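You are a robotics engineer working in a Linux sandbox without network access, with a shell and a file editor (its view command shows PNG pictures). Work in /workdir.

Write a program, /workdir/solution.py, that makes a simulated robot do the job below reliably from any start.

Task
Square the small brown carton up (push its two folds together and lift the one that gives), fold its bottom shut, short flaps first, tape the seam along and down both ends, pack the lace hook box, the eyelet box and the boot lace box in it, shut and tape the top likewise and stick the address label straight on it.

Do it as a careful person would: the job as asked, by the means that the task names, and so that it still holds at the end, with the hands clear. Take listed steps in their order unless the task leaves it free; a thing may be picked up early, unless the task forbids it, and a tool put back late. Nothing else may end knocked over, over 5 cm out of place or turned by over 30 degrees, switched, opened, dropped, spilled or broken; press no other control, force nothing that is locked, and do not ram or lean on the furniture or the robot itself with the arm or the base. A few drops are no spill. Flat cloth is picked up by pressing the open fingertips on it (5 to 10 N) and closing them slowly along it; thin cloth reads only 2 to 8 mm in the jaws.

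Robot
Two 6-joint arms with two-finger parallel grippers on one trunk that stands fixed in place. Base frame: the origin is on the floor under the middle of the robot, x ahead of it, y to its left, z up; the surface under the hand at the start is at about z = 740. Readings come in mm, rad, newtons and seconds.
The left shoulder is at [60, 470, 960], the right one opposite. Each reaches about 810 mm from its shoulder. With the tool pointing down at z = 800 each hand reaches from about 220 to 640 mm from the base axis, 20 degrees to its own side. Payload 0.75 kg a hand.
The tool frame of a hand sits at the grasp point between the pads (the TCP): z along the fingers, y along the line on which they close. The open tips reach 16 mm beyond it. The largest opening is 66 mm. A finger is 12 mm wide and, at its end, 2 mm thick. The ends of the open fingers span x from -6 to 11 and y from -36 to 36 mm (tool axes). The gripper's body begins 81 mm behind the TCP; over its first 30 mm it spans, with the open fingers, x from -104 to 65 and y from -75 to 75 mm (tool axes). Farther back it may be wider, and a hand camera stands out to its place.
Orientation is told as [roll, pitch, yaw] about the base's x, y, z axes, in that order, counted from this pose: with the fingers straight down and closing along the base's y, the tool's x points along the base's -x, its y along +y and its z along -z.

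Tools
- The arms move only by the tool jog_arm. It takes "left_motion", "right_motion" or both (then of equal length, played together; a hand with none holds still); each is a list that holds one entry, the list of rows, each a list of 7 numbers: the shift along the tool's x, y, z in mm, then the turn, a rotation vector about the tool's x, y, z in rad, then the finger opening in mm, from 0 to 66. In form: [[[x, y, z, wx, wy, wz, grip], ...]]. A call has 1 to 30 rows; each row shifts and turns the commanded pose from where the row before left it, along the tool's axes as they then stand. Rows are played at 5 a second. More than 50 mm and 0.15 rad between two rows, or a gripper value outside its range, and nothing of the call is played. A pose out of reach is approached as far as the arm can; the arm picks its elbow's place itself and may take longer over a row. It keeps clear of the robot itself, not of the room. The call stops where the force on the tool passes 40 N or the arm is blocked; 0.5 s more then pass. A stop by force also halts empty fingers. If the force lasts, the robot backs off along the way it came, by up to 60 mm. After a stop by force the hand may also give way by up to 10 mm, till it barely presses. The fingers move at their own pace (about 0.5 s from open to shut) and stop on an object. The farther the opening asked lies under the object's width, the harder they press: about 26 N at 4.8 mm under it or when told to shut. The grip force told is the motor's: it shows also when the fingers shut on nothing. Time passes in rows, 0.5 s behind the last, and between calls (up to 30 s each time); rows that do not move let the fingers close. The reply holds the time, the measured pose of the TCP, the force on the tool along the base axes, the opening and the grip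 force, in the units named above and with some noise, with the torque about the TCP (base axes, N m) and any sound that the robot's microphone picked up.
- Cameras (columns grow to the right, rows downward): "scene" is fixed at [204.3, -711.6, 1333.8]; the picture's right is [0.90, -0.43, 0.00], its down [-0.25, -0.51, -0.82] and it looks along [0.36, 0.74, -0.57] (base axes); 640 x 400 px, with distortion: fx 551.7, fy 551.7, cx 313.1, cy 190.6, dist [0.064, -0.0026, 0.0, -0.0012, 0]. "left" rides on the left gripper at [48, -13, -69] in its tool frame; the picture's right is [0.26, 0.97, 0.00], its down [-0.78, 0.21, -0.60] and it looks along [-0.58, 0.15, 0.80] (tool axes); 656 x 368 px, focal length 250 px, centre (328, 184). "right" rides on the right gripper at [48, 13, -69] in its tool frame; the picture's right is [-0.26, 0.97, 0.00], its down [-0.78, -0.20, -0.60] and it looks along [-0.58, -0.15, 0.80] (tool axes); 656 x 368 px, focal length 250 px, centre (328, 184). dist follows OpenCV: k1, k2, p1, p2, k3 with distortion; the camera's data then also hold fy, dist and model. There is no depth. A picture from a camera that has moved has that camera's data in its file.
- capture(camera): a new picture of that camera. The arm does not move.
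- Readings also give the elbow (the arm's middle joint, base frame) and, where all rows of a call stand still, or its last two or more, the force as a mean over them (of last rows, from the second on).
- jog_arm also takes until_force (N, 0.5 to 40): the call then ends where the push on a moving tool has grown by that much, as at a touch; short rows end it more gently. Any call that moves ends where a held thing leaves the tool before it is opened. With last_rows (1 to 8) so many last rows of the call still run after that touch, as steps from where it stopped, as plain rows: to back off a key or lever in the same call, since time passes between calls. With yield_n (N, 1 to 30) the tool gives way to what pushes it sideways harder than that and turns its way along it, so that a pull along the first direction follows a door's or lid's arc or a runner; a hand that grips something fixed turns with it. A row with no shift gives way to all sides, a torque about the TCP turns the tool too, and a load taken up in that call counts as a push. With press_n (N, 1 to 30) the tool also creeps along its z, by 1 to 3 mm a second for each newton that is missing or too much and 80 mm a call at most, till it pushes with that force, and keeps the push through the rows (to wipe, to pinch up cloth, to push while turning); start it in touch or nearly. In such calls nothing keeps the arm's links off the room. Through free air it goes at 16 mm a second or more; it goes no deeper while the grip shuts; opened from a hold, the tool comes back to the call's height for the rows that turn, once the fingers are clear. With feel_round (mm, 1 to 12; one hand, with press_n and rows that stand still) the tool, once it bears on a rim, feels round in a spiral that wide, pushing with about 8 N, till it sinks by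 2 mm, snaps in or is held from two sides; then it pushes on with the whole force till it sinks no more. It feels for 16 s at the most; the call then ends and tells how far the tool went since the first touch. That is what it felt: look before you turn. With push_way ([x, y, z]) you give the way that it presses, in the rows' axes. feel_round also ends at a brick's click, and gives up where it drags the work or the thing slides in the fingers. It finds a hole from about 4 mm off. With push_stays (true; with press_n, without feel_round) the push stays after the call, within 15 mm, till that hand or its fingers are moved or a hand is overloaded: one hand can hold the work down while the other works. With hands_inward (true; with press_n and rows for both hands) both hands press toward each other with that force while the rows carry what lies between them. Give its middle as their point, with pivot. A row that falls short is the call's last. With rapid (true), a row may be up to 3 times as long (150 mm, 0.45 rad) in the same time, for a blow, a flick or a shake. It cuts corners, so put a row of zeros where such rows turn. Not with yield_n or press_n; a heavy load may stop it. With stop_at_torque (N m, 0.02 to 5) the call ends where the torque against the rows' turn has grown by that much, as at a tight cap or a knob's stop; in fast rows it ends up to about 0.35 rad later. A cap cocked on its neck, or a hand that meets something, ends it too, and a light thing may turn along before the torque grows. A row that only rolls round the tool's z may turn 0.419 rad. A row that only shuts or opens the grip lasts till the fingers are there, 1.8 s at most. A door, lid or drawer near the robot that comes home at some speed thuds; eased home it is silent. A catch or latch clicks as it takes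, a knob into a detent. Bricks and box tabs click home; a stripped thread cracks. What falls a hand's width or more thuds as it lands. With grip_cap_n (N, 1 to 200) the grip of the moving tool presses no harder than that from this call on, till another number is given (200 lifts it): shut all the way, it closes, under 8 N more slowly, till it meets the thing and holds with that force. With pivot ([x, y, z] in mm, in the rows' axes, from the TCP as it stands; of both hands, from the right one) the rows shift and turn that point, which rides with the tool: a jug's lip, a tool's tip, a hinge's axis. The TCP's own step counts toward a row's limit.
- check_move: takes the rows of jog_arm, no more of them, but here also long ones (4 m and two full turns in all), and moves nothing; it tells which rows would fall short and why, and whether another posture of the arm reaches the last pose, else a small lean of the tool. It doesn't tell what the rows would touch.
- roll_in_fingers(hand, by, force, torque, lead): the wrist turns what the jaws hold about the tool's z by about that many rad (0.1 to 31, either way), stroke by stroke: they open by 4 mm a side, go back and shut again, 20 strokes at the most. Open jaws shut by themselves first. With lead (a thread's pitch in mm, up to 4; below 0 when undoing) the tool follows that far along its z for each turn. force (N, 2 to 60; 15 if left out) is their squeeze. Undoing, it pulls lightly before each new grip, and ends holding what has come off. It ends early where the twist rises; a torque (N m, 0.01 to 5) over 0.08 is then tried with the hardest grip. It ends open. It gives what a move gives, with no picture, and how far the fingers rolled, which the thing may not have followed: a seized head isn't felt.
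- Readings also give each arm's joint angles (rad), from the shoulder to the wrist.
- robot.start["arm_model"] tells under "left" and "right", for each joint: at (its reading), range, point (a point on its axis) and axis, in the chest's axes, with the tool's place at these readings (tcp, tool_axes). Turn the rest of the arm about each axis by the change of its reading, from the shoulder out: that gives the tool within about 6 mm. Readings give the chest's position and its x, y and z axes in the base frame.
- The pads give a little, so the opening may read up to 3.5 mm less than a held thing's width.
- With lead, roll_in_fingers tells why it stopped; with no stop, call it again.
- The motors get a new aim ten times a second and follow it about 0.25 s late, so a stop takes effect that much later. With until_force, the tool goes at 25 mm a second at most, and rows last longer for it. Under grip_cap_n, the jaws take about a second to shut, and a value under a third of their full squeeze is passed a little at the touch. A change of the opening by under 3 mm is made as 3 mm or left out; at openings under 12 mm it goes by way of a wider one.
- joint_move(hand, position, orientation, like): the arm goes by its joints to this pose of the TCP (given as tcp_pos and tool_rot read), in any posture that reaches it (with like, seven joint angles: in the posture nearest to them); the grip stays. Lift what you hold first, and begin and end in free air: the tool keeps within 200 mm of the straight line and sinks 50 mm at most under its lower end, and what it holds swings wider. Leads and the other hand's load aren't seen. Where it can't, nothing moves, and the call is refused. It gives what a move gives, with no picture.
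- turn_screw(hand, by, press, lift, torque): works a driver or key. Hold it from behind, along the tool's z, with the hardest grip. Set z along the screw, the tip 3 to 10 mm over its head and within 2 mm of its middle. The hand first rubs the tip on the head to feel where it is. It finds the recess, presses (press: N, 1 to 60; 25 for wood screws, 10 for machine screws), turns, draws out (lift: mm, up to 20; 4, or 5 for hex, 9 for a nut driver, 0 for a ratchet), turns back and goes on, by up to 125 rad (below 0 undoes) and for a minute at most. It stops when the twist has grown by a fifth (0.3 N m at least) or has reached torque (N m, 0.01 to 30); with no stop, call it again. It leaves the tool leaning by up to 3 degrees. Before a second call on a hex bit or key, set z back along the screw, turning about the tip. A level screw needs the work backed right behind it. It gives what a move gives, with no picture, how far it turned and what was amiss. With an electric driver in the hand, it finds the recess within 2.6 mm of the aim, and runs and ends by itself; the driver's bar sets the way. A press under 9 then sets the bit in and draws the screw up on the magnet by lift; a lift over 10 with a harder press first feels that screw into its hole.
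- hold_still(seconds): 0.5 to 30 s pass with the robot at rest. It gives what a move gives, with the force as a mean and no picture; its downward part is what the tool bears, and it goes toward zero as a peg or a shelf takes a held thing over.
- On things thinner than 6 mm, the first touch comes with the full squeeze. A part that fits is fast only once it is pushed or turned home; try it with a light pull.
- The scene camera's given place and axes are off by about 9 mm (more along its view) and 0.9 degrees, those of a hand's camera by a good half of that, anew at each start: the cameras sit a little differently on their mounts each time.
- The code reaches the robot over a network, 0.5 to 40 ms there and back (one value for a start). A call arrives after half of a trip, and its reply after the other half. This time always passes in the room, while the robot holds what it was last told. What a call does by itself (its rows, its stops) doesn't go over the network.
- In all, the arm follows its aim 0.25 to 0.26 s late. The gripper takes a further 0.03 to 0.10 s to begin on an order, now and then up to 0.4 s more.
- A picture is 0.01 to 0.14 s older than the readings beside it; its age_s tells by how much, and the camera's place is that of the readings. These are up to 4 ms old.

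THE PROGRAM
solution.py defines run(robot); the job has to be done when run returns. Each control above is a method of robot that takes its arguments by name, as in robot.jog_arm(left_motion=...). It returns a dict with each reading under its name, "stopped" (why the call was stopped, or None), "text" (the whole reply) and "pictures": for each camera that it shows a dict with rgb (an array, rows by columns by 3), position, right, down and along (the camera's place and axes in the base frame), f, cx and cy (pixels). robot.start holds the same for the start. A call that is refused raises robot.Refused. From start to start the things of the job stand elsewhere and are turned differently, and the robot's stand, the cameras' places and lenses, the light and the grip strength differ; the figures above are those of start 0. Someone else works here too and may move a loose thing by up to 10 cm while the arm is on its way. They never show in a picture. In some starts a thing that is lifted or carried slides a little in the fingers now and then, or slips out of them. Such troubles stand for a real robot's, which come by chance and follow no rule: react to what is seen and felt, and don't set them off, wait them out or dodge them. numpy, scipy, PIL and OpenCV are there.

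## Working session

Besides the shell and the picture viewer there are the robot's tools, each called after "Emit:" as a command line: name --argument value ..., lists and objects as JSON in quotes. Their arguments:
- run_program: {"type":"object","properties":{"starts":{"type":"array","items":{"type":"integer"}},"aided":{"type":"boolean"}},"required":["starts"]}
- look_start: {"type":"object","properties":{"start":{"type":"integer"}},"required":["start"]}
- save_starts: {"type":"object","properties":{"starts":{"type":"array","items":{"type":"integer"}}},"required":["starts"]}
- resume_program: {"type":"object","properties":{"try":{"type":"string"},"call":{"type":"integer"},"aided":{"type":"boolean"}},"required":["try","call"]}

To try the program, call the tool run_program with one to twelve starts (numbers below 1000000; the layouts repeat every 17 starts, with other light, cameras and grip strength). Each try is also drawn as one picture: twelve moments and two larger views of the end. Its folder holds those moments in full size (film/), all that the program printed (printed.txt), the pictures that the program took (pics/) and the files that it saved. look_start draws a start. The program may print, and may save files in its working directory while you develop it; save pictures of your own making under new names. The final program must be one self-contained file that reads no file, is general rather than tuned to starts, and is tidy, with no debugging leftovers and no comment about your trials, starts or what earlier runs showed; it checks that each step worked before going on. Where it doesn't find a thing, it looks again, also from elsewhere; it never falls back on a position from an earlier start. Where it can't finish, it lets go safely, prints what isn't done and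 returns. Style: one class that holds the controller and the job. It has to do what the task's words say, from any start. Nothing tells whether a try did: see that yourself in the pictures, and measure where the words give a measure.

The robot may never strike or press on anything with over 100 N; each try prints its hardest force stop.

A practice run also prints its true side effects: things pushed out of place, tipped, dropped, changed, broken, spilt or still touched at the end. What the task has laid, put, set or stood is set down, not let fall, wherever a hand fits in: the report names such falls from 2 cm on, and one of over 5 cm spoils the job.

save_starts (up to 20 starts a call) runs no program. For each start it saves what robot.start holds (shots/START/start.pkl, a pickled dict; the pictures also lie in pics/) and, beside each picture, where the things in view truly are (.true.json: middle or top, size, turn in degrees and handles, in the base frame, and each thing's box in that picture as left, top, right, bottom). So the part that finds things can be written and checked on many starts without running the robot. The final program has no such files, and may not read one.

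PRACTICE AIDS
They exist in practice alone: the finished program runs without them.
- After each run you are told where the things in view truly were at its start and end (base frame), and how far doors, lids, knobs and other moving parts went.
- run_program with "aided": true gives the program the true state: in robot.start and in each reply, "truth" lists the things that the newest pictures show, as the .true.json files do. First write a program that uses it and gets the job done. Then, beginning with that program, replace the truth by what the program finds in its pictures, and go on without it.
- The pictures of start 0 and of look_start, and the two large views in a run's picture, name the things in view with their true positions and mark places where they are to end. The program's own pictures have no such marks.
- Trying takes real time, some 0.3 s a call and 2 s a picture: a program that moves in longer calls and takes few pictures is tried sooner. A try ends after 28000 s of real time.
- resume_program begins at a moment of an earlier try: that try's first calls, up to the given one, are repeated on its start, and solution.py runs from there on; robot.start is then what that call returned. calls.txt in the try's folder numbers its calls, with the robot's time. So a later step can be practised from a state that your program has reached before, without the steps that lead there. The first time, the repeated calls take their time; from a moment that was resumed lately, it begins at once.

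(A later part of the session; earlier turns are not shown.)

```bash
cd /workdir; wc -l src/*.py; cat src/10_head.py src/20_motion.py
```

```text
   336 src/10_head.py
   360 src/20_motion.py
   213 src/30_vision.py
   132 src/40_survey.py
   262 src/50_square.py
   402 src/60_shut.py
   209 src/70_pack.py
    57 src/80_job.py
     4 src/90_run.py
  1975 total
"""Square up, shut, tape, fill and label the small brown carton.

Lengths are in mm and forces in N. Joint angles are in rad, all other angles in degrees. A pose is a tuple
(position, axes) or (position, axes, force that the tool is to exert), in the base frame.
"""
from contextlib import contextmanager, suppress
from functools import partial
from itertools import product
from types import SimpleNamespace as Record

import cv2
import numpy as np
from scipy.ndimage import map_coordinates
from scipy.optimize import least_squares
from scipy.spatial.transform import Rotation

X, Y, Z = np.eye(3)
UPRIGHT = np.c_[X, Z, -Y]
TABLE = 740.0

# The arms: shoulder, upper arm, forearm and hand, with six joints each.
SIDE = {'left': -1, 'right': 1}
UPPER_ARM, ELBOW_OFFSET, FOREARM, HAND = np.hypot(300, 60), np.arctan2(60, 300), 300.0, 200.0
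JOINT_LOW = np.array([-3.054, -1.815, 0.035, -3.054, -1.8326, -3.054])
JOINT_HIGH = np.array([1.75, 1.2217, 3.1067, 3.054, 2.199, 3.054])
JOINT_STEP = np.array([0.08, 0.08, 0.08, 0.13, 0.13, 0.14])
STIFFNESS = np.array([280, 240, 350, 55, 120, 14.0])  # N m per rad
FRICTION = np.array([3.3, 9, 8, 4.4, 5, 3.4]) / 1000  # rad by which a moving joint trails
SAG = np.array([0, 2.8, 1.4, 8, 2.5, 0]) / 1000  # rad per N m of the arm's own weight
DOWN = np.diag([-1.0, 1, -1])
FINGERTIP = np.array([3, 0, 17.0])

# Spheres (x, y, z, radius) in tool axes that cover a finger and the rest of the hand.
FINGER_SPHERES = np.array([[3, 2, 12, 6], [2, 4, 0, 9], [1, 6, -15, 13], [0, 6, -32, 19], [0, 6, -52, 25]], float)
HAND_SPHERES = np.array([[0, y, -85, 21] for y in (-58, -30, 0, 30, 58)] + [
    [54, 12, -82, 16], [54, -12, -82, 16], [32, 0, -98, 19], [-55, 0, -118, 25], [-92, 8, -119, 29],
    [-92, -8, -119, 29], [-10, 0, -120, 35], [-10, 0, -157, 35]], float)

# Places (middle, half size) that the arms keep out of: table, own base and mast, leaflet and wall.
ROOM = [((400, 0, TABLE - 200), (900, 1500, 200)), ((-40, 0, 650), (200, 900, 192)), ((-200, 0, 1200), (220, 200, 600)),
        ((820, -190, 900), (200, 230, 200)), ((920, 0, 1000), (200, 1500, 600))]

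# Colours as (log red/green, log blue/green), counted from those of the green mat.
COLOURS = {'mat': [(0, 0)], 'card': [(0.42, -0.175)], 'white': [(0.21, 0.16)], 'red': [(1.15, 0.03)],
           'amber': [(0.54, -0.45), (0.66, -0.75)], 'yellow': [(0.44, -1.15), (0.42, -0.75)], 'green': [(-0.32, -0.36)],
           'blue': [(-0.12, 0.58)], 'cloth': [(0.85, -0.3)]}

# The carton's half length, half width and half height between its creases, its flaps and its card.
LONG, SHORT, HIGH, FLAP, CARD = 100.0, 70.0, 50.5, 70.0, 3.5
GOODS = {'lace hook box': ('blue', (80, 50, 35)), 'eyelet box': ('yellow', (70, 50, 32)),
         'boot lace box': ('green', (115, 44, 30))}
# Where the carton is best worked on (x, y, yaw), and how far it may be placed off that.
FOLDING_SPOT, BOTTOM_SPOT, TOP_SPOT, TURNED_YAW = (350, -185, 92), (369, -180, 35), (364, -180, 53), 25
SHIFTS = sorted((np.hypot(x, y) / 12 + abs(yaw) / 4, (x, y, yaw))
                for x, y, yaw in product(range(-120, 121, 10), range(-120, 121, 10), (0, 4, -4, 8, -8)))
RIGHTMOST_SPOT, BOARD_SHIFT = (370, -200, 43), 38
BOARD, LABEL, FEEDER = (140, 250, 9), (114, 76, 0.4), (118, 120, 75)

# Where the goods go in the carton (see by_carton), their lean on the way in, and the grasp's dip and offset.
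STOWAGE = {'lace hook box': Record(along=-32, across=17, depth=94.5, lean=10, grasp=(66, 20)),
           'eyelet box': Record(along=33, across=19, depth=94.5, lean=-10, grasp=(66, 18)),
           'boot lace box': Record(along=0, across=0, depth=60.5, lean=0, grasp=(76, 22))}
PASSING_GRASPS = [(heading, dip, beyond, depth) for dip, beyond, depth in ((70, 0, 2), (55, 0, 2), (45, -15, 4), (36, -22, 6))
                  for heading in (0, 180)]
LABEL_GRASPS = list(product((40, 30, 48, 0, 15), (20, 28), (90, -90)))

# How each hand folds a flap: which one, how far aside, and choices for its dip (at first, at last) and its roll.
SHORT_PUSHERS = {'right': (3, 0, [(35, 42), (50, 55)], (180, 0)), 'left': (1, 0, [(35, 42)], (0, 180))}
LONG_PUSHERS = {'right': (0, 10, [(45, 55), (58, 66)], (180, 0)), 'left': (2, 28, [(38, 36)], (0,))}

# Where the left hand holds the shut flaps (see holding): astride the seam, and beside it.
ON_SEAM, BY_SEAM = (-52, -2, 0, -25), (0, 55, 0, 0)

# How a short flap is creased: the opening, and the leading fingertip's place inside and above the flap's crease.
CREASING = [(12, -34, 53), (21, 4, 56), (36, 26, 49), (51, 42, 35), (66, 52, 17), (66, 53, -31)]

# Ways to set the hands at the lying carton, in order of liking.
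STOPS = [*product((0, 15, -15, 30, -30), (46, 50, 54), (90, -90)), (45, 46, -90), (-45, 46, 90)]
ROLLS = [(90,), (-90,)]
CLAMP_ROLLS = 0, -12, -24, 30, 55
RAISINGS = list(product((0, 20, -20, 35), (12, 20, 27)))

# The tape gun in its own axes: x from handle to nose, z along the axle of the roll.
GUN_ROLL, GUN_ROLLER, GUN_GRIP = np.array([33.5, 7, 0]), np.array([141.5, -50.5, 0]), np.array([-77, -17.5, -3])
GUN_WEIGHT, GUN_DROOP = 4.9, 7.1
GUN_PUSH, GUN_TWIST = 8, 7  # a firm push of the roller on a wall, and how far that twists the gun in the fingers
FAR_STARTS = (78, -45), (75, -45), (72, -45), (69, -36)  # the gun's pitch, and the roller's height from the top
NEAR_PITCHES = 38, 40, 41.5
PRESSINGS = [(0.45, 0), (0.6, 0), (0.75, 0), (0.9, 0), (1.05, 0), (1.2, 0), (1.1, 13), (1.1, -13), (1.1, -30), (1.1, 30),
             (1.5, 0), (1.5, 13), (1.5, -13)]  # how firmly the roller is pressed on, and how far aside of its aim
WALL = LONG + CARD + 12  # from the carton's middle to the roller's axle, with the roller on an end wall


# ---------------------------------------------------------------------------------------------------- geometry

def unit(v):
    return np.asarray(v, float) / np.linalg.norm(v)


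def level(azimuth):
    """The level direction at this angle from x."""
    return np.array([np.cos(np.radians(azimuth)), np.sin(np.radians(azimuth)), 0])


def bearing(v):
    return np.degrees(np.arctan2(v[1], v[0]))


def wrap(angle, period=360):
    return (angle + period / 2) % period - period / 2


def blend(a, b, angle):
    """The direction a, turned by the angle toward b."""
    return a * np.cos(np.radians(angle)) + b * np.sin(np.radians(angle))


def spin(axis, rad):
    """Rotations about base axis 0, 1 or 2, for one angle or an array of them."""
    i, j = (axis + 1) % 3, (axis + 2) % 3
    m = np.zeros(np.shape(rad) + (3, 3))
    m[..., axis, axis] = 1
    m[..., i, i] = m[..., j, j] = np.cos(rad)
    m[..., j, i], m[..., i, j] = np.sin(rad), -np.sin(rad)
    return m


def turn(vector):
    """The rotation with this rotation vector."""
    return Rotation.from_rotvec(np.radians(vector)).as_matrix()


def yawed(angle):
    return spin(2, np.radians(angle))


def rotvec(axes):
    return Rotation.from_matrix(axes).as_rotvec()


def frame(z, x):
    """Tool axes with this z, and with x as near to the given direction as can be."""
    y = unit(np.cross(z, x))
    return np.c_[np.cross(y, unit(z)), y, unit(z)]


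def pointing(azimuth, dip, roll=0):
    """Tool axes that point this way and this far under level; at roll 0 the hand's camera is underneath."""
    return yawed(azimuth) @ spin(1, np.radians(dip - 90)) @ DOWN @ yawed(roll)


def tip_at(point, axes, tip=FINGERTIP):
    """The pose that puts a point of the tool at a point of the room."""
    return point - axes @ tip, axes


def shifted(pose, by):
    return (pose[0] + by, *pose[1:])


def relative(place, pose):
    """A pose, told in the axes of a place."""
    return place[1].T @ (pose[0] - place[0]), place[1].T @ pose[1]


def absolute(place, pose):
    """A pose that is told in the axes of a place, told in the base frame."""
    return place[0] + place[1] @ pose[0], place[1] @ pose[1]


def between(a, b, step=25, twist=7):
    """Poses on the straight way from a to b, without a."""
    w = rotvec(b[1] @ a[1].T)
    n = int(max(np.linalg.norm(b[0] - a[0]) / step, np.degrees(np.linalg.norm(w)) / twist)) + 1
    return divide(a, b, n)


def divide(a, b, n):
    t = np.arange(1, n + 1)[:, None] / n
    return list(zip(a[0] + (b[0] - a[0]) * t, Rotation.from_rotvec(rotvec(b[1] @ a[1].T) * t).as_matrix() @ a[1]))


# -------------------------------------------------------------------------------------------------- kinematics

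def other(hand):
    return 'left' if hand == 'right' else 'right'


def shoulder(hand):
    return np.array([60, -470.0 * SIDE[hand], 960])


def chain(hand, q):
    """Where the links are at joint angles q (one set or many)."""
    s, q = SIDE[hand], np.asarray(q).T
    waist = spin(2, s * q[0])
    fore = waist @ spin(1, q[1] + q[2])
    rolled = fore @ spin(2, s * q[3])
    axes = rolled @ spin(1, q[4]) @ spin(2, s * q[5])
    elbow = shoulder(hand) + UPPER_ARM * (waist @ spin(1, q[1] + ELBOW_OFFSET))[..., 2]
    wrist = elbow + FOREARM * fore[..., 2]
    hinges = [s * waist[..., 2], waist[..., 1], waist[..., 1], s * fore[..., 2], rolled[..., 1], s * axes[..., 2]]
    return Record(tcp=wrist + HAND * axes[..., 2], axes=axes, elbow=elbow, wrist=wrist, hinges=np.array(hinges))


def forward(hand, q):
    links = chain(hand, q)
    return links.tcp, links.axes


def jacobian(hand, q, point=None):
    """How each joint shifts a point that rides on the tool, and turns the tool."""
    links = chain(hand, q)
    pivots = np.array([shoulder(hand)] * 2 + [links.elbow] + [links.wrist] * 3)
    return np.c_[np.cross(links.hinges, (links.tcp if point is None else point) - pivots), links.hinges].T


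def inverse(hand, poses, bend):
    """Joint angles along the poses, with the wrist bent to this side (1 or -1); NaN where they are too far."""
    s, axes = SIDE[hand], np.array([pose[1] for pose in poses])
    d = np.array([pose[0] for pose in poses]) - HAND * axes[..., 2] - shoulder(hand)
    cosine = ((d ** 2).sum(1) - UPPER_ARM ** 2 - FOREARM ** 2) / (2 * UPPER_ARM * FOREARM)
    elbow = np.arccos(np.where(np.abs(cosine) <= 1, cosine, np.nan))
    waist = np.arctan2(d[:, 1], d[:, 0])
    upper = (np.arctan2(np.hypot(d[:, 0], d[:, 1]), d[:, 2])
             - np.arctan2(FOREARM * np.sin(elbow), UPPER_ARM + FOREARM * np.cos(elbow)))
    m = (spin(2, waist) @ spin(1, upper + elbow)).transpose(0, 2, 1) @ axes
    first = np.unwrap(np.arctan2(bend * m[:, 1, 2], bend * m[:, 0, 2]))
    last = np.unwrap(np.arctan2(bend * m[:, 2, 1], -bend * m[:, 2, 0]))
    return np.c_[s * waist, upper - ELBOW_OFFSET, elbow + ELBOW_OFFSET, s * first,
                 bend * np.arccos(np.clip(m[:, 2, 2], -1, 1)), s * last]


def row_count(a, b):
    """How many rows it takes from joint angles a to b."""
    return np.abs((b - a) / JOINT_STEP).max(-1)


def joint_line(a, b):
    """Small joint steps from a to b; the rolling joints rest while the wrist is so straight that poses can't steer them."""
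    fine = np.linspace(a, b, 60)
    share = np.cumsum(np.clip(np.abs(fine[:, 4]) / 0.15 - 1.5, 1e-6, 1))
    fine[:, 3::2] = a[3::2] + np.outer((share - share[0]) / np.ptp(share), (b - a)[3::2])
    done = np.r_[0, row_count(fine[:-1], fine[1:]).cumsum()]
    marks = np.linspace(0, done[-1], int(done[-1]) + 2)[1:]
    return np.stack([np.interp(marks, done, angles) for angles in fine.T], 1)


def give(hand, q, sense, loads):
    """How far beyond q to aim the soft joints, for friction in this sense, weight, and loads (point, force)."""
    links = chain(hand, q)

    def torque(point, force):
        return jacobian(hand, q, point)[:3].T @ force / 1000

    weight = torque(links.wrist + links.axes @ [-15, 0, 90], 9 * Z)
    weight[:3] += torque((links.elbow + links.wrist) / 2, 9 * Z)[:3]
    weight[:2] += torque((links.elbow + shoulder(hand)) / 2, 8 * Z)[:2]
    friction = FRICTION + [0, 0.0013 * abs(weight[1]), 0, 0, 0, 0]
    load = sum(torque(links.tcp + links.axes @ point, force) for point, force in loads)
    return sense * friction + weight * SAG + load / STIFFNESS


# ------------------------------------------------------------------------- shapes: lists of convex sets of points

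CORNERS = np.array(list(product((0, 1), repeat=3)), float)


def brick(low, high):
    return low + CORNERS * np.subtract(high, low)


def block(size, shift=0):
    """A box that stands on the origin, or this far along x from it."""
    return brick((shift - size[0] / 2, -size[1] / 2, 0), (shift + size[0] / 2, size[1] / 2, size[2]))


def drum(middle, radius, low, high):
    return np.array([middle + radius * level(a) + Z * z for a in range(0, 360, 15) for z in (low, high)])


def placed(parts, origin, axes):
    return [origin + part @ axes.T for part in parts]


def dots(parts):
    """Points spread over the edges and faces of the parts."""
    points = np.vstack([(part[:, None] * t + part * (1 - t)).reshape(-1, 3) for part in parts for t in (0.25, 0.5)])
    return points[np.unique(np.round(points / 12) @ [1e6, 1e3, 1], return_index=True)[1]]


def gaps(points, boxes):
    """The distance from each point to the nearest box (middles, half sizes, axes); below 0 inside one."""
    middles, halves, axes = boxes
    beyond = np.abs(points[..., None, :, :] @ axes - middles[:, None] @ axes) - halves[:, None]
    return (np.linalg.norm(np.maximum(beyond, 0), axis=-1) + np.minimum(beyond.max(-1), 0)).min(-2)


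def tube(skew, upper, lower):
    """The carton about its middle, long sides along x; flaps are listed from the -y side, anticlockwise."""
    corners = [X * LONG * a + level(skew) * SHORT * b for a, b in ((-1, -1), (1, -1), (1, 1), (-1, 1), (-1, -1))]
    parts = []
    for i, (a, b) in enumerate(zip(corners, corners[1:])):
        along, high = unit(b - a), HIGH - CARD * (i % 2)
        out = np.cross(along, Z)
        parts.append(a - Z * high + CORNERS @ [b - a, out * CARD, Z * 2 * high])
        for up, angle in ((Z, min(upper[i], 90)), (-Z, lower[i])):
            edges = [b - a - 3 * along, blend(up, -out, angle) * FLAP, blend(out, up, angle) * CARD]
            parts.append(a + 1.5 * along + up * high + CORNERS @ edges)
    return parts


def lying_carton(at):
    """at: x, y and yaw of the wall on the table, and the angle to which the carton is open."""
    angle = np.clip(at[3], 0, 135)
    middle = np.r_[at[:2], TABLE + CARD] + blend(level(at[2]), Z, angle) * SHORT
    return placed(tube(angle, [0] * 4, [0] * 4), middle, yawed(at[2]) @ UPRIGHT)


def upturned_carton(at):
    """at: x, y, yaw, the angle of the corners, and the angles of the four flaps on top; it stands on the others."""
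    return placed(tube(at[3], at[4:8], [0] * 4), np.r_[at[:2], TABLE + FLAP + HIGH], yawed(at[2]))


def upright_carton(at):
    return placed(tube(at[3], at[4:8], [90] * 4), np.r_[at[:2], TABLE + CARD + HIGH - 1], yawed(at[2]))
< truncated lines 338-439 >
...  arm.command = forward(hand, command + self.joints(hand) - arm.goal)

    def heed(self, hands):
        """Break off if the last move of these hands did not run to its end."""
        stopped, text = self.reply['stopped'], self.reply['text']
        if stopped or 'out of reach' in text:
            for hand in SIDE if 'measured one' in text else hands:
                self.resync(hand)
            cause = stopped or 'out of reach'
            raise (Slipped if 'left the tool' in cause else RuntimeError)(f'the move was stopped ({cause})')

    def follow(self, paths, pushes=None):
        """Play equally long joint paths, with the force that each tool is to exert at each step."""
        rows = {hand: [] for hand in paths}
        for i in range(len(next(iter(paths.values())))):
            ends = {}
            for hand, path in paths.items():
                if pushes:
                    self.arm[hand].push = pushes[hand][i]
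                ends[hand] = forward(hand, self.order(hand, path[i]))
            count = max(len(between(self.arm[hand].command, end, 48, 8.3)) for hand, end in ends.items())
            for hand, end in ends.items():
                arm = self.arm[hand]
                for p, axes in divide(arm.command, end, count):
                    back = arm.command[1].T
                    rows[hand].append(np.r_[back @ (p - arm.command[0]), rotvec(back @ axes), arm.grip].tolist())
                    arm.command = p, axes
        for first in range(0, len(rows[hand]), 30):
            self.call('jog_arm', **{hand + '_motion': [rows[hand][first:first + 30]] for hand in rows})
            self.heed(rows)

    def play(self, **poses):
        """Pass through equally long lists of poses."""
        paths = {}
        for hand, way in poses.items():
            now = self.arm[hand].goal
            paths[hand] = path = inverse(hand, way, np.sign(now[4]))
            if not (self.reserve(hand, path).min() > 0 and np.abs(np.diff([now, *path], axis=0)).max() < 0.9):
                raise Unreachable(f'the {hand} arm cannot reach its place')
        self.follow(paths, {hand: [pose[2] if len(pose) > 2 else np.zeros(3) for pose in way]
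                            for hand, way in poses.items()})

    def move(self, step=25, rows=1, **targets):
        """Go straight to the poses, by at most this step a row, and change the push evenly on the way."""
        count = max(rows, *(len(between(self.aim(hand), pose, step)) for hand, pose in targets.items()))
        ways = {}
        for hand, pose in targets.items():
            pushes = np.linspace(self.arm[hand].push, pose[2] if len(pose) > 2 else np.zeros(3), count + 1)[1:]
            ways[hand] = [(*at, push) for at, push in zip(divide(self.aim(hand), pose, count), pushes)]
        self.play(**ways)

    def nudge(self, hand, by, step=25):
        self.move(step, **{hand: shifted(self.aim(hand), by)})

    def settle(self, *hands, within=1.5):
        """In free air: trim the command till the joints are at their goal."""
        for _ in range(3):
            errors = {hand: self.arm[hand].goal - self.joints(hand) for hand in hands}
            off = [hand for hand in hands if np.linalg.norm(self.miss(hand)) > within or np.abs(errors[hand]).max() > 0.012]
            if not off:
                return
            for hand in off:
                arm, error = self.arm[hand], errors[hand]
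                large = np.abs(error) > within / 1000
                arm.bias = np.clip(arm.bias + 0.8 * error * large, -0.05, 0.05)
                arm.sense = np.where(large, arm.sense + 0.7 * (np.sign(error) - arm.sense), arm.sense)
            self.follow({hand: [self.arm[hand].goal] for hand in off})

    def set_down(self, hand, rest, above=20):
        """From this far above a pose, lower the hand till its load stands, or a little below the pose."""
        self.move(15, **{hand: shifted(rest, above * Z)})
        self.settle(hand)
        for height in range(above - 8, -6, -4):
            self.move(4, **{hand: shifted(rest, height * Z)})
            if self.miss(hand)[2] > 5:
                return self.move(4, **{hand: shifted(rest, (height + 3) * Z)})

    def fingers(self, hand, opening):
        """Open or shut the fingers, and give the width at which they end."""
        self.arm[hand].grip = float(opening)
        with suppress(Slipped):
            self.follow({hand: [self.arm[hand].goal] * 7})
        return self.width(hand)

    def wait(self, seconds):
        return self.call('hold_still', seconds=seconds)

    # ------------------------------------------------------------------------------------------------ planning

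    def spheres(self, hand, path, opening):
        """Middles and radii of spheres that cover the arm (the first ten), its hand and its load along a path."""
        links = chain(hand, path)
        finger = FINGER_SPHERES + [0, opening / 2, 0, 0]
        local = np.vstack([finger, finger * [1, -1, 1, 1], HAND_SPHERES, self.arm[hand].spheres])
        upper = [shoulder(hand) + (links.elbow - shoulder(hand)) * t for t in (0, 0.33, 0.66, 1)]
        fore = [links.elbow + (links.wrist - links.elbow) * t for t in (0.2, 0.4, 0.55, 0.7, 0.85, 1)]
        carried = links.tcp[:, None] + local[:, :3] @ links.axes.transpose(0, 2, 1)
        return np.concatenate([np.stack(upper + fore, 1), carried], 1), np.r_[62, [42] * 3, [35] * 6, local[:, 3]]

    def obstacles(self, ignore=()):
        """Upright boxes (middles, half sizes, axes) round the room's fixtures and the parts of all known things."""
        boxes = [(middle, half, np.eye(3)) for middle, half in ROOM['table' in ignore:]]
        for name, thing in self.things.items():
            if name not in ignore:
                axes = yawed(thing.at[2])
                for part in (thing.bulk or thing.shape)(thing.at):
                    low, high = (part @ axes).min(0), (part @ axes).max(0)
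                    boxes.append((axes @ (low + high) / 2, (high - low) / 2, axes))
        arms = {hand: self.spheres(hand, arm.goal[None], arm.grip) for hand, arm in self.arm.items()
                if hand not in ignore}
        return Record(boxes=[np.array(column) for column in zip(*boxes)], arms=arms)

    def reserve(self, hand, path):
        """At each step of a path, by how much the joint that is nearest to a limit could still turn."""
        readings = path - self.arm[hand].offset
        return np.minimum(readings - JOINT_LOW, JOINT_HIGH - readings).min(1)

    def room(self, hand, path, obstacles, opening=None):
        """The clearance at each step of a joint path; nearing a limit of the arm is want of room, too."""
        points, radii = self.spheres(hand, path, self.arm[hand].grip if opening is None else opening)
        rooms = [(gaps(points[:, 2:], obstacles.boxes) - radii[2:]).min(1)]

        def apart(a, a_radii, b, b_radii):
            return (np.linalg.norm(a[:, :, None] - b[:, None], axis=3) - a_radii[:, None] - b_radii).min((1, 2))

        rooms += [apart(points, radii, *arm) for name, arm in obstacles.arms.items() if name != hand]
        rooms.append(apart(points[:, 10:], radii[10:], points[:, :7], radii[:7]))
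        rooms.append(300 * self.reserve(hand, path) - 8)
        stretch = np.linalg.norm(points[:, 9] - shoulder(hand), axis=1)
        outward = UPPER_ARM * np.sin(path[:, 1] + ELBOW_OFFSET) + FOREARM * np.sin(path[:, 1] + path[:, 2])
        rooms += [stretch - 125, 2 * (602 - stretch), (outward - 25) / 2]
        return np.nan_to_num(np.min(rooms, 0), nan=-1000)

    def leeway(self, parts, *ignore, fixtures=True):
        """How far the parts keep from all things but those named, the room's fixtures and the table's edge."""
        points, boxes = dots(parts), self.obstacles((*ignore, *SIDE)).boxes
        room = gaps(points, [column[1 if fixtures else len(ROOM):] for column in boxes]).min()
        return min(room, points[:, 0].min() - 185) if fixtures else room

    @contextmanager
    def supposing(self, name, at):
        """Plan as if a thing were at another place."""
        thing = self.things[name]
        before, thing.at = thing.at, at
        try:
            yield
        finally:
            thing.at = before

    def choose(self, hand, options, ignore=(), opening=None, enough=12):
        """Of (choice, poses) in order of liking, the first that has room all along, else the roomiest.

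        Gives the choice, the joint angles for its first pose, and its least room.
        """
        obstacles, best = self.obstacles(ignore), Record(room=-np.inf, choice=None)
        for choice, poses in options:
            way = poses[:1] + [pose for a, b in zip(poses, poses[1:]) for pose in between(a, b)]
            paths = [inverse(hand, way, bend) for bend in (1, -1)]
            for path in sorted(paths, key=lambda path: np.abs(path[:, [3, 5]]).max(0).sum()):
                if self.reserve(hand, path).min() > 0:
                    room = min(self.room(hand, path, obstacles, opening).min(), 200 * np.abs(path[:, 4]).min() - 25)
                    if room > best.room + 2:
                        best = Record(choice=choice, start=path[0], end=path[-1], room=room)
                    if best.room >= enough:
                        return best
        return best

    def least_room(self):
        """The spheres and boxes are ample, so a step that has failed may cut into them more each time."""
        return -3 - 7 * self.retries

    def prepare(self, hand, options, ignore=(), opening=None, enough=12):
        """Choose among the options and go to the first pose of the chosen one."""
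        best = self.choose(hand, options, ignore, opening, enough)
        if best.room < self.least_room():
            raise RuntimeError(f'there is no room for the {hand} hand')
        self.travel(hand, best.start, opening)
        return best.choice

    def route(self, hand, goal, opening, direct=True, margin=18):
        """A joint path to the goal that keeps clear of everything: straight, or by via points found from both ends.

        A load is tipped little more or less on the way than at the ends.
        """
        ends, obstacles = np.array([self.arm[hand].goal, goal]), self.obstacles()
        at_ends = self.room(hand, ends, obstacles, opening)

        def tilts(path):
            return chain(hand, path).axes[:, 2] @ (self.arm[hand].grasp[1][2] if self.arm[hand].held else np.zeros(3))

        def free(a, b):
            path = joint_line(a, b)
            if np.abs(tilts(path) - np.clip(tilts(path), *sorted(tilts(ends)))).max() > 0.82 - 0.03 * margin:
                return False
            need = np.minimum(margin, (at_ends - 1 + row_count(path[:, None], ends)).min(1))
            rolled_straight = np.abs(np.diff(np.r_[a[3], path[:, 3]])) @ (np.abs(path[:, 4]) < 0.2)
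            return rolled_straight < 0.1 and (self.room(hand, path, obstacles, opening) >= need).all()

        def length(vias):
            return sum(row_count(a, b) + 10 * (a[4] * b[4] < 0) for a, b in zip(vias, vias[1:]))

        def extended(tree, via):
            nearest = sorted(tree, key=lambda vias: length(vias) + 1.5 * length([vias[-1], via]))[:3]
            return next(([*vias, via] for vias in nearest if free(vias[-1], via)), None)

        trees, found = [[[end]] for end in ends], [ends] if direct and free(*ends) else []
        for attempt in range(0 if found else 900):
            via = self.via_point(hand, ends, min(1.0, 0.3 + attempt / 150))
            if abs(via[4]) > 0.3 and free(via, via):
                head, tail = grown = [extended(tree, via) for tree in trees]
                for tree, vias in zip(trees, grown):
                    tree += [vias] if vias else []
                found += [head + tail[-2::-1]] if head and tail else []
            if found and attempt > 70:
                break
            margin -= 0.014
        if not found:
            raise RuntimeError(f'there is no free way for the {hand} arm')
        vias = min(found, key=length)
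        return np.vstack([joint_line(a, b) for a, b in zip(vias, vias[1:])])

    def via_point(self, hand, ends, scale):
        """Random joint angles above one end of a route, or off its middle."""
        if self.random.random() < 0.5:
            q = ends[self.random.integers(2)]
            lift = (Z + self.random.normal(0, 0.4, 3)) * self.random.uniform(0, 260) * scale
            via = inverse(hand, [shifted(forward(hand, q), lift)], np.sign(q[4]))[0]
            return np.r_[via[:3], q[3:]] if abs(via[4]) < 0.3 or np.abs(via - q)[3:].max() > 0.7 else via
        middle = ends[0] + (ends[1] - ends[0]) * self.random.random(6)
        return middle + scale * self.random.normal([0, -0.4, 0, 0, 0, 0], [0.3, 0.4, 0.4, 0.8, 0.8, 0.8])

    def travel(self, hand, goal, opening=None):
        """Go to these joint angles round all that is in the way, and set the fingers meanwhile."""
        arm = self.arm[hand]
        for attempt in range(4):
            path = self.route(hand, goal, max(arm.grip, opening or 0), attempt == 0)
            arm.bias, arm.push = np.zeros(6), np.zeros(3)
            try:
                if arm.adrift:
                    self.anchor(hand)
                arm.grip = arm.grip if opening is None else float(opening)
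                self.follow({hand: np.vstack([path, goal])})
                if np.abs(self.joints(hand) - goal).max() < 0.2:
                    if arm.adrift:
                        self.anchor(hand)
                        self.follow({hand: [goal]})
                    return
            except RuntimeError as trouble:
                if 'out of reach' not in str(trouble):
                    raise
            self.resync(hand)
        raise RuntimeError(f'the {hand} arm did not get to its place')

    def withdraw(self, hand, distance=110):
        """Draw the hand away from what it is at, by the roomiest straight way."""
        pose, obstacles, bend = self.aim(hand), self.obstacles(), np.sign(self.arm[hand].goal[4])
        ways = [divide(pose, shifted(pose, distance * unit(up * Z - back * pose[1][:, 2])), 6)
                for up, back in ((1, 0), (1, 1), (0, 1))]
        rooms = [np.minimum(self.room(hand, inverse(hand, way, bend), obstacles), 20).sum() for way in ways]
        self.play(**{hand: ways[np.argmax(rooms)]})

    def park(self, hand):
        """Take a hand out of the way, high up on its own side and out of the scene camera's line of sight."""
        spots = np.array([[waist, lean, elbow, 0, 1.2, 0] for waist in (0, -0.4, -0.8)
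                          for lean, elbow in ((-0.45, 1.9), (-1.0, 2.4))])
        sight = np.linspace(self.nominal['scene'][0], (400, -150, 820), 20)
        off_sight = np.linalg.norm(self.spheres(hand, spots, 66)[0][:, 3:, None] - sight, axis=3).min((1, 2))
        merit = np.minimum(off_sight, 170) + 10 * np.minimum(self.room(hand, spots, self.obstacles()), 30)
        self.travel(hand, spots[merit.argmax()])
```

```bash
cd /workdir; sed -n 296,336p src/10_head.py; sed -n 1,104p src/20_motion.py
```

```text
    return (np.linalg.norm(np.maximum(beyond, 0), axis=-1) + np.minimum(beyond.max(-1), 0)).min(-2)


def tube(skew, upper, lower):
    """The carton about its middle, long sides along x; flaps are listed from the -y side, anticlockwise."""
    corners = [X * LONG * a + level(skew) * SHORT * b for a, b in ((-1, -1), (1, -1), (1, 1), (-1, 1), (-1, -1))]
    parts = []
    for i, (a, b) in enumerate(zip(corners, corners[1:])):
        along, high = unit(b - a), HIGH - CARD * (i % 2)
        out = np.cross(along, Z)
        parts.append(a - Z * high + CORNERS @ [b - a, out * CARD, Z * 2 * high])
        for up, angle in ((Z, min(upper[i], 90)), (-Z, lower[i])):
            edges = [b - a - 3 * along, blend(up, -out, angle) * FLAP, blend(out, up, angle) * CARD]
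            parts.append(a + 1.5 * along + up * high + CORNERS @ edges)
    return parts


def lying_carton(at):
    """at: x, y and yaw of the wall on the table, and the angle to which the carton is open."""
    angle = np.clip(at[3], 0, 135)
    middle = np.r_[at[:2], TABLE + CARD] + blend(level(at[2]), Z, angle) * SHORT
    return placed(tube(angle, [0] * 4, [0] * 4), middle, yawed(at[2]) @ UPRIGHT)


def upturned_carton(at):
    """at: x, y, yaw, the angle of the corners, and the angles of the four flaps on top; it stands on the others."""
    return placed(tube(at[3], at[4:8], [0] * 4), np.r_[at[:2], TABLE + FLAP + HIGH], yawed(at[2]))


def upright_carton(at):
    return placed(tube(at[3], at[4:8], [90] * 4), np.r_[at[:2], TABLE + CARD + HIGH - 1], yawed(at[2]))


def resting(parts):
    """The shape of a rigid thing that stands level; at: x, y, yaw, z."""
    return lambda at: placed(parts, np.r_[at[:2], at[3]], yawed(at[2]))


GUN_GRASP = GUN_GRIP, pointing(0, 35 - GUN_DROOP)
GUN_BODY = [brick((-153.5, -27.5, -16), (-26, -10, 14)), drum(GUN_ROLL, 52.5, -24, 24),
            brick((-40, -63, -29), (153, 0, 27))]


class Slipped(RuntimeError):
    """What the fingers held has left them."""


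class Unreachable(RuntimeError):
    """A move was not begun, since the arm could not make it."""


class CartonPacker:
    """The controller of both arms, the cameras, and the job."""

    def __init__(self, robot):
        self.robot, self.reply, self.heard = robot, robot.start, ''
        self.random = np.random.default_rng(0)
        self.things, self.mat_colour, self.nominal = {}, {}, {}
        self.retries, self.gun_home, self.aside, self.caught, self.torn = 0, None, 0, False, False
        self.label_hold, self.label_laid = None, False
        self.mount = {camera: np.zeros(6) for camera in ('scene', *SIDE)}
        self.arm = {hand: Record(offset=np.zeros(6), grip=66.0, tip=FINGERTIP, held=None, loads=[],
                                 spheres=np.zeros((0, 4))) for hand in SIDE}
        for hand in SIDE:
            self.resync(hand)

    # ------------------------------------------------------------------------------------------------ readings

    def call(self, control, **arguments):
        self.reply = getattr(self.robot, control)(**arguments)
        self.heard += ' '.join(line for line in self.reply['text'].split('\n') if 'heard' in line)
        return self.reply

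    def read_pose(self, hand):
        axes = Rotation.from_euler('xyz', self.reply[hand + '_tool_rot']).as_matrix() @ DOWN
        return np.array(self.reply[hand + '_tcp_pos']), axes

    def read_joints(self, hand, pose=None):
        """The joint readings, sharpened by the tool's pose, which is told more finely."""
        q = np.delete(self.reply[hand + '_joint angles'], 2)
        (p, axes), (read_p, read_axes) = forward(hand, q), pose or self.read_pose(hand)
        weight = 1 / np.repeat([0.15, 0.0005], 3)
        error = np.r_[read_p - p, rotvec(read_axes @ axes.T)] * weight
        system = np.vstack([jacobian(hand, q) * weight[:, None], np.eye(6) / 0.002])
        return q + np.linalg.lstsq(system, np.r_[error, np.zeros(6)], rcond=None)[0]

    def joints(self, hand):
        return self.read_joints(hand) + self.arm[hand].offset

    def pose(self, hand):
        """Where the tool truly is."""
        return forward(hand, self.joints(hand))

    def aim(self, hand):
        """Where the tool is meant to be."""
        return forward(hand, self.arm[hand].goal)

    def miss(self, hand):
        """The way from where the fingertips are meant to be to where they are."""
        (p, axes), (aim, aim_axes) = self.pose(hand), self.aim(hand)
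        return p - aim + (axes - aim_axes) @ self.arm[hand].tip

    def width(self, hand):
        return self.reply[hand + '_width']

    # -------------------------------------------------------------------------------------------------- motion

    def resync(self, hand):
        """Go on from where the arm is, as the robot does after a stop; the commanded pose is then only guessed."""
        arm = self.arm[hand]
        arm.sense, arm.bias, arm.push = np.zeros(6), np.zeros(6), np.zeros(3)
        arm.goal, arm.adrift = self.joints(hand), True
        arm.command = forward(hand, self.order(hand, arm.goal))

    def order(self, hand, q):
        """Take q as the arm's goal, and give the joint angles to command for it."""
        arm = self.arm[hand]
        arm.sense, arm.goal = np.clip(arm.sense + (q - arm.goal) / 0.004, -1, 1), q
        command = q - arm.offset + arm.bias + give(hand, q, arm.sense, [(arm.tip, arm.push)] + arm.loads)
        return np.clip(command, JOINT_LOW + 0.004, JOINT_HIGH - 0.004)

    def anchor(self, hand):
        """In free air: learn the commanded pose anew, by an absolute move or else from where the arm rests."""
        arm = self.arm[hand]
        command = self.order(hand, arm.goal)
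        if abs(arm.goal[4]) > 0.2 and self.room(hand, arm.goal[None], self.obstacles())[0] > 15:
            p, axes = forward(hand, command)
            with suppress(self.robot.Refused):
                self.call('joint_move', hand=hand, position=p.tolist(), like=np.insert(command, 2, 0).tolist(),
                          orientation=Rotation.from_matrix(axes @ DOWN).as_euler('xyz').tolist())
                arm.command, arm.adrift = (p, axes), False
                return self.heed([hand])
        arm.command = forward(hand, command + self.joints(hand) - arm.goal)

    def heed(self, hands):
        """Break off if the last move of these hands did not run to its end."""
        stopped, text = self.reply['stopped'], self.reply['text']
        if stopped or 'out of reach' in text:
            for hand in SIDE if 'measured one' in text else hands:
                self.resync(hand)
            cause = stopped or 'out of reach'
            raise (Slipped if 'left the tool' in cause else RuntimeError)(f'the move was stopped ({cause})')

    def follow(self, paths, pushes=None):
        """Play equally long joint paths, with the force that each tool is to exert at each step."""
```

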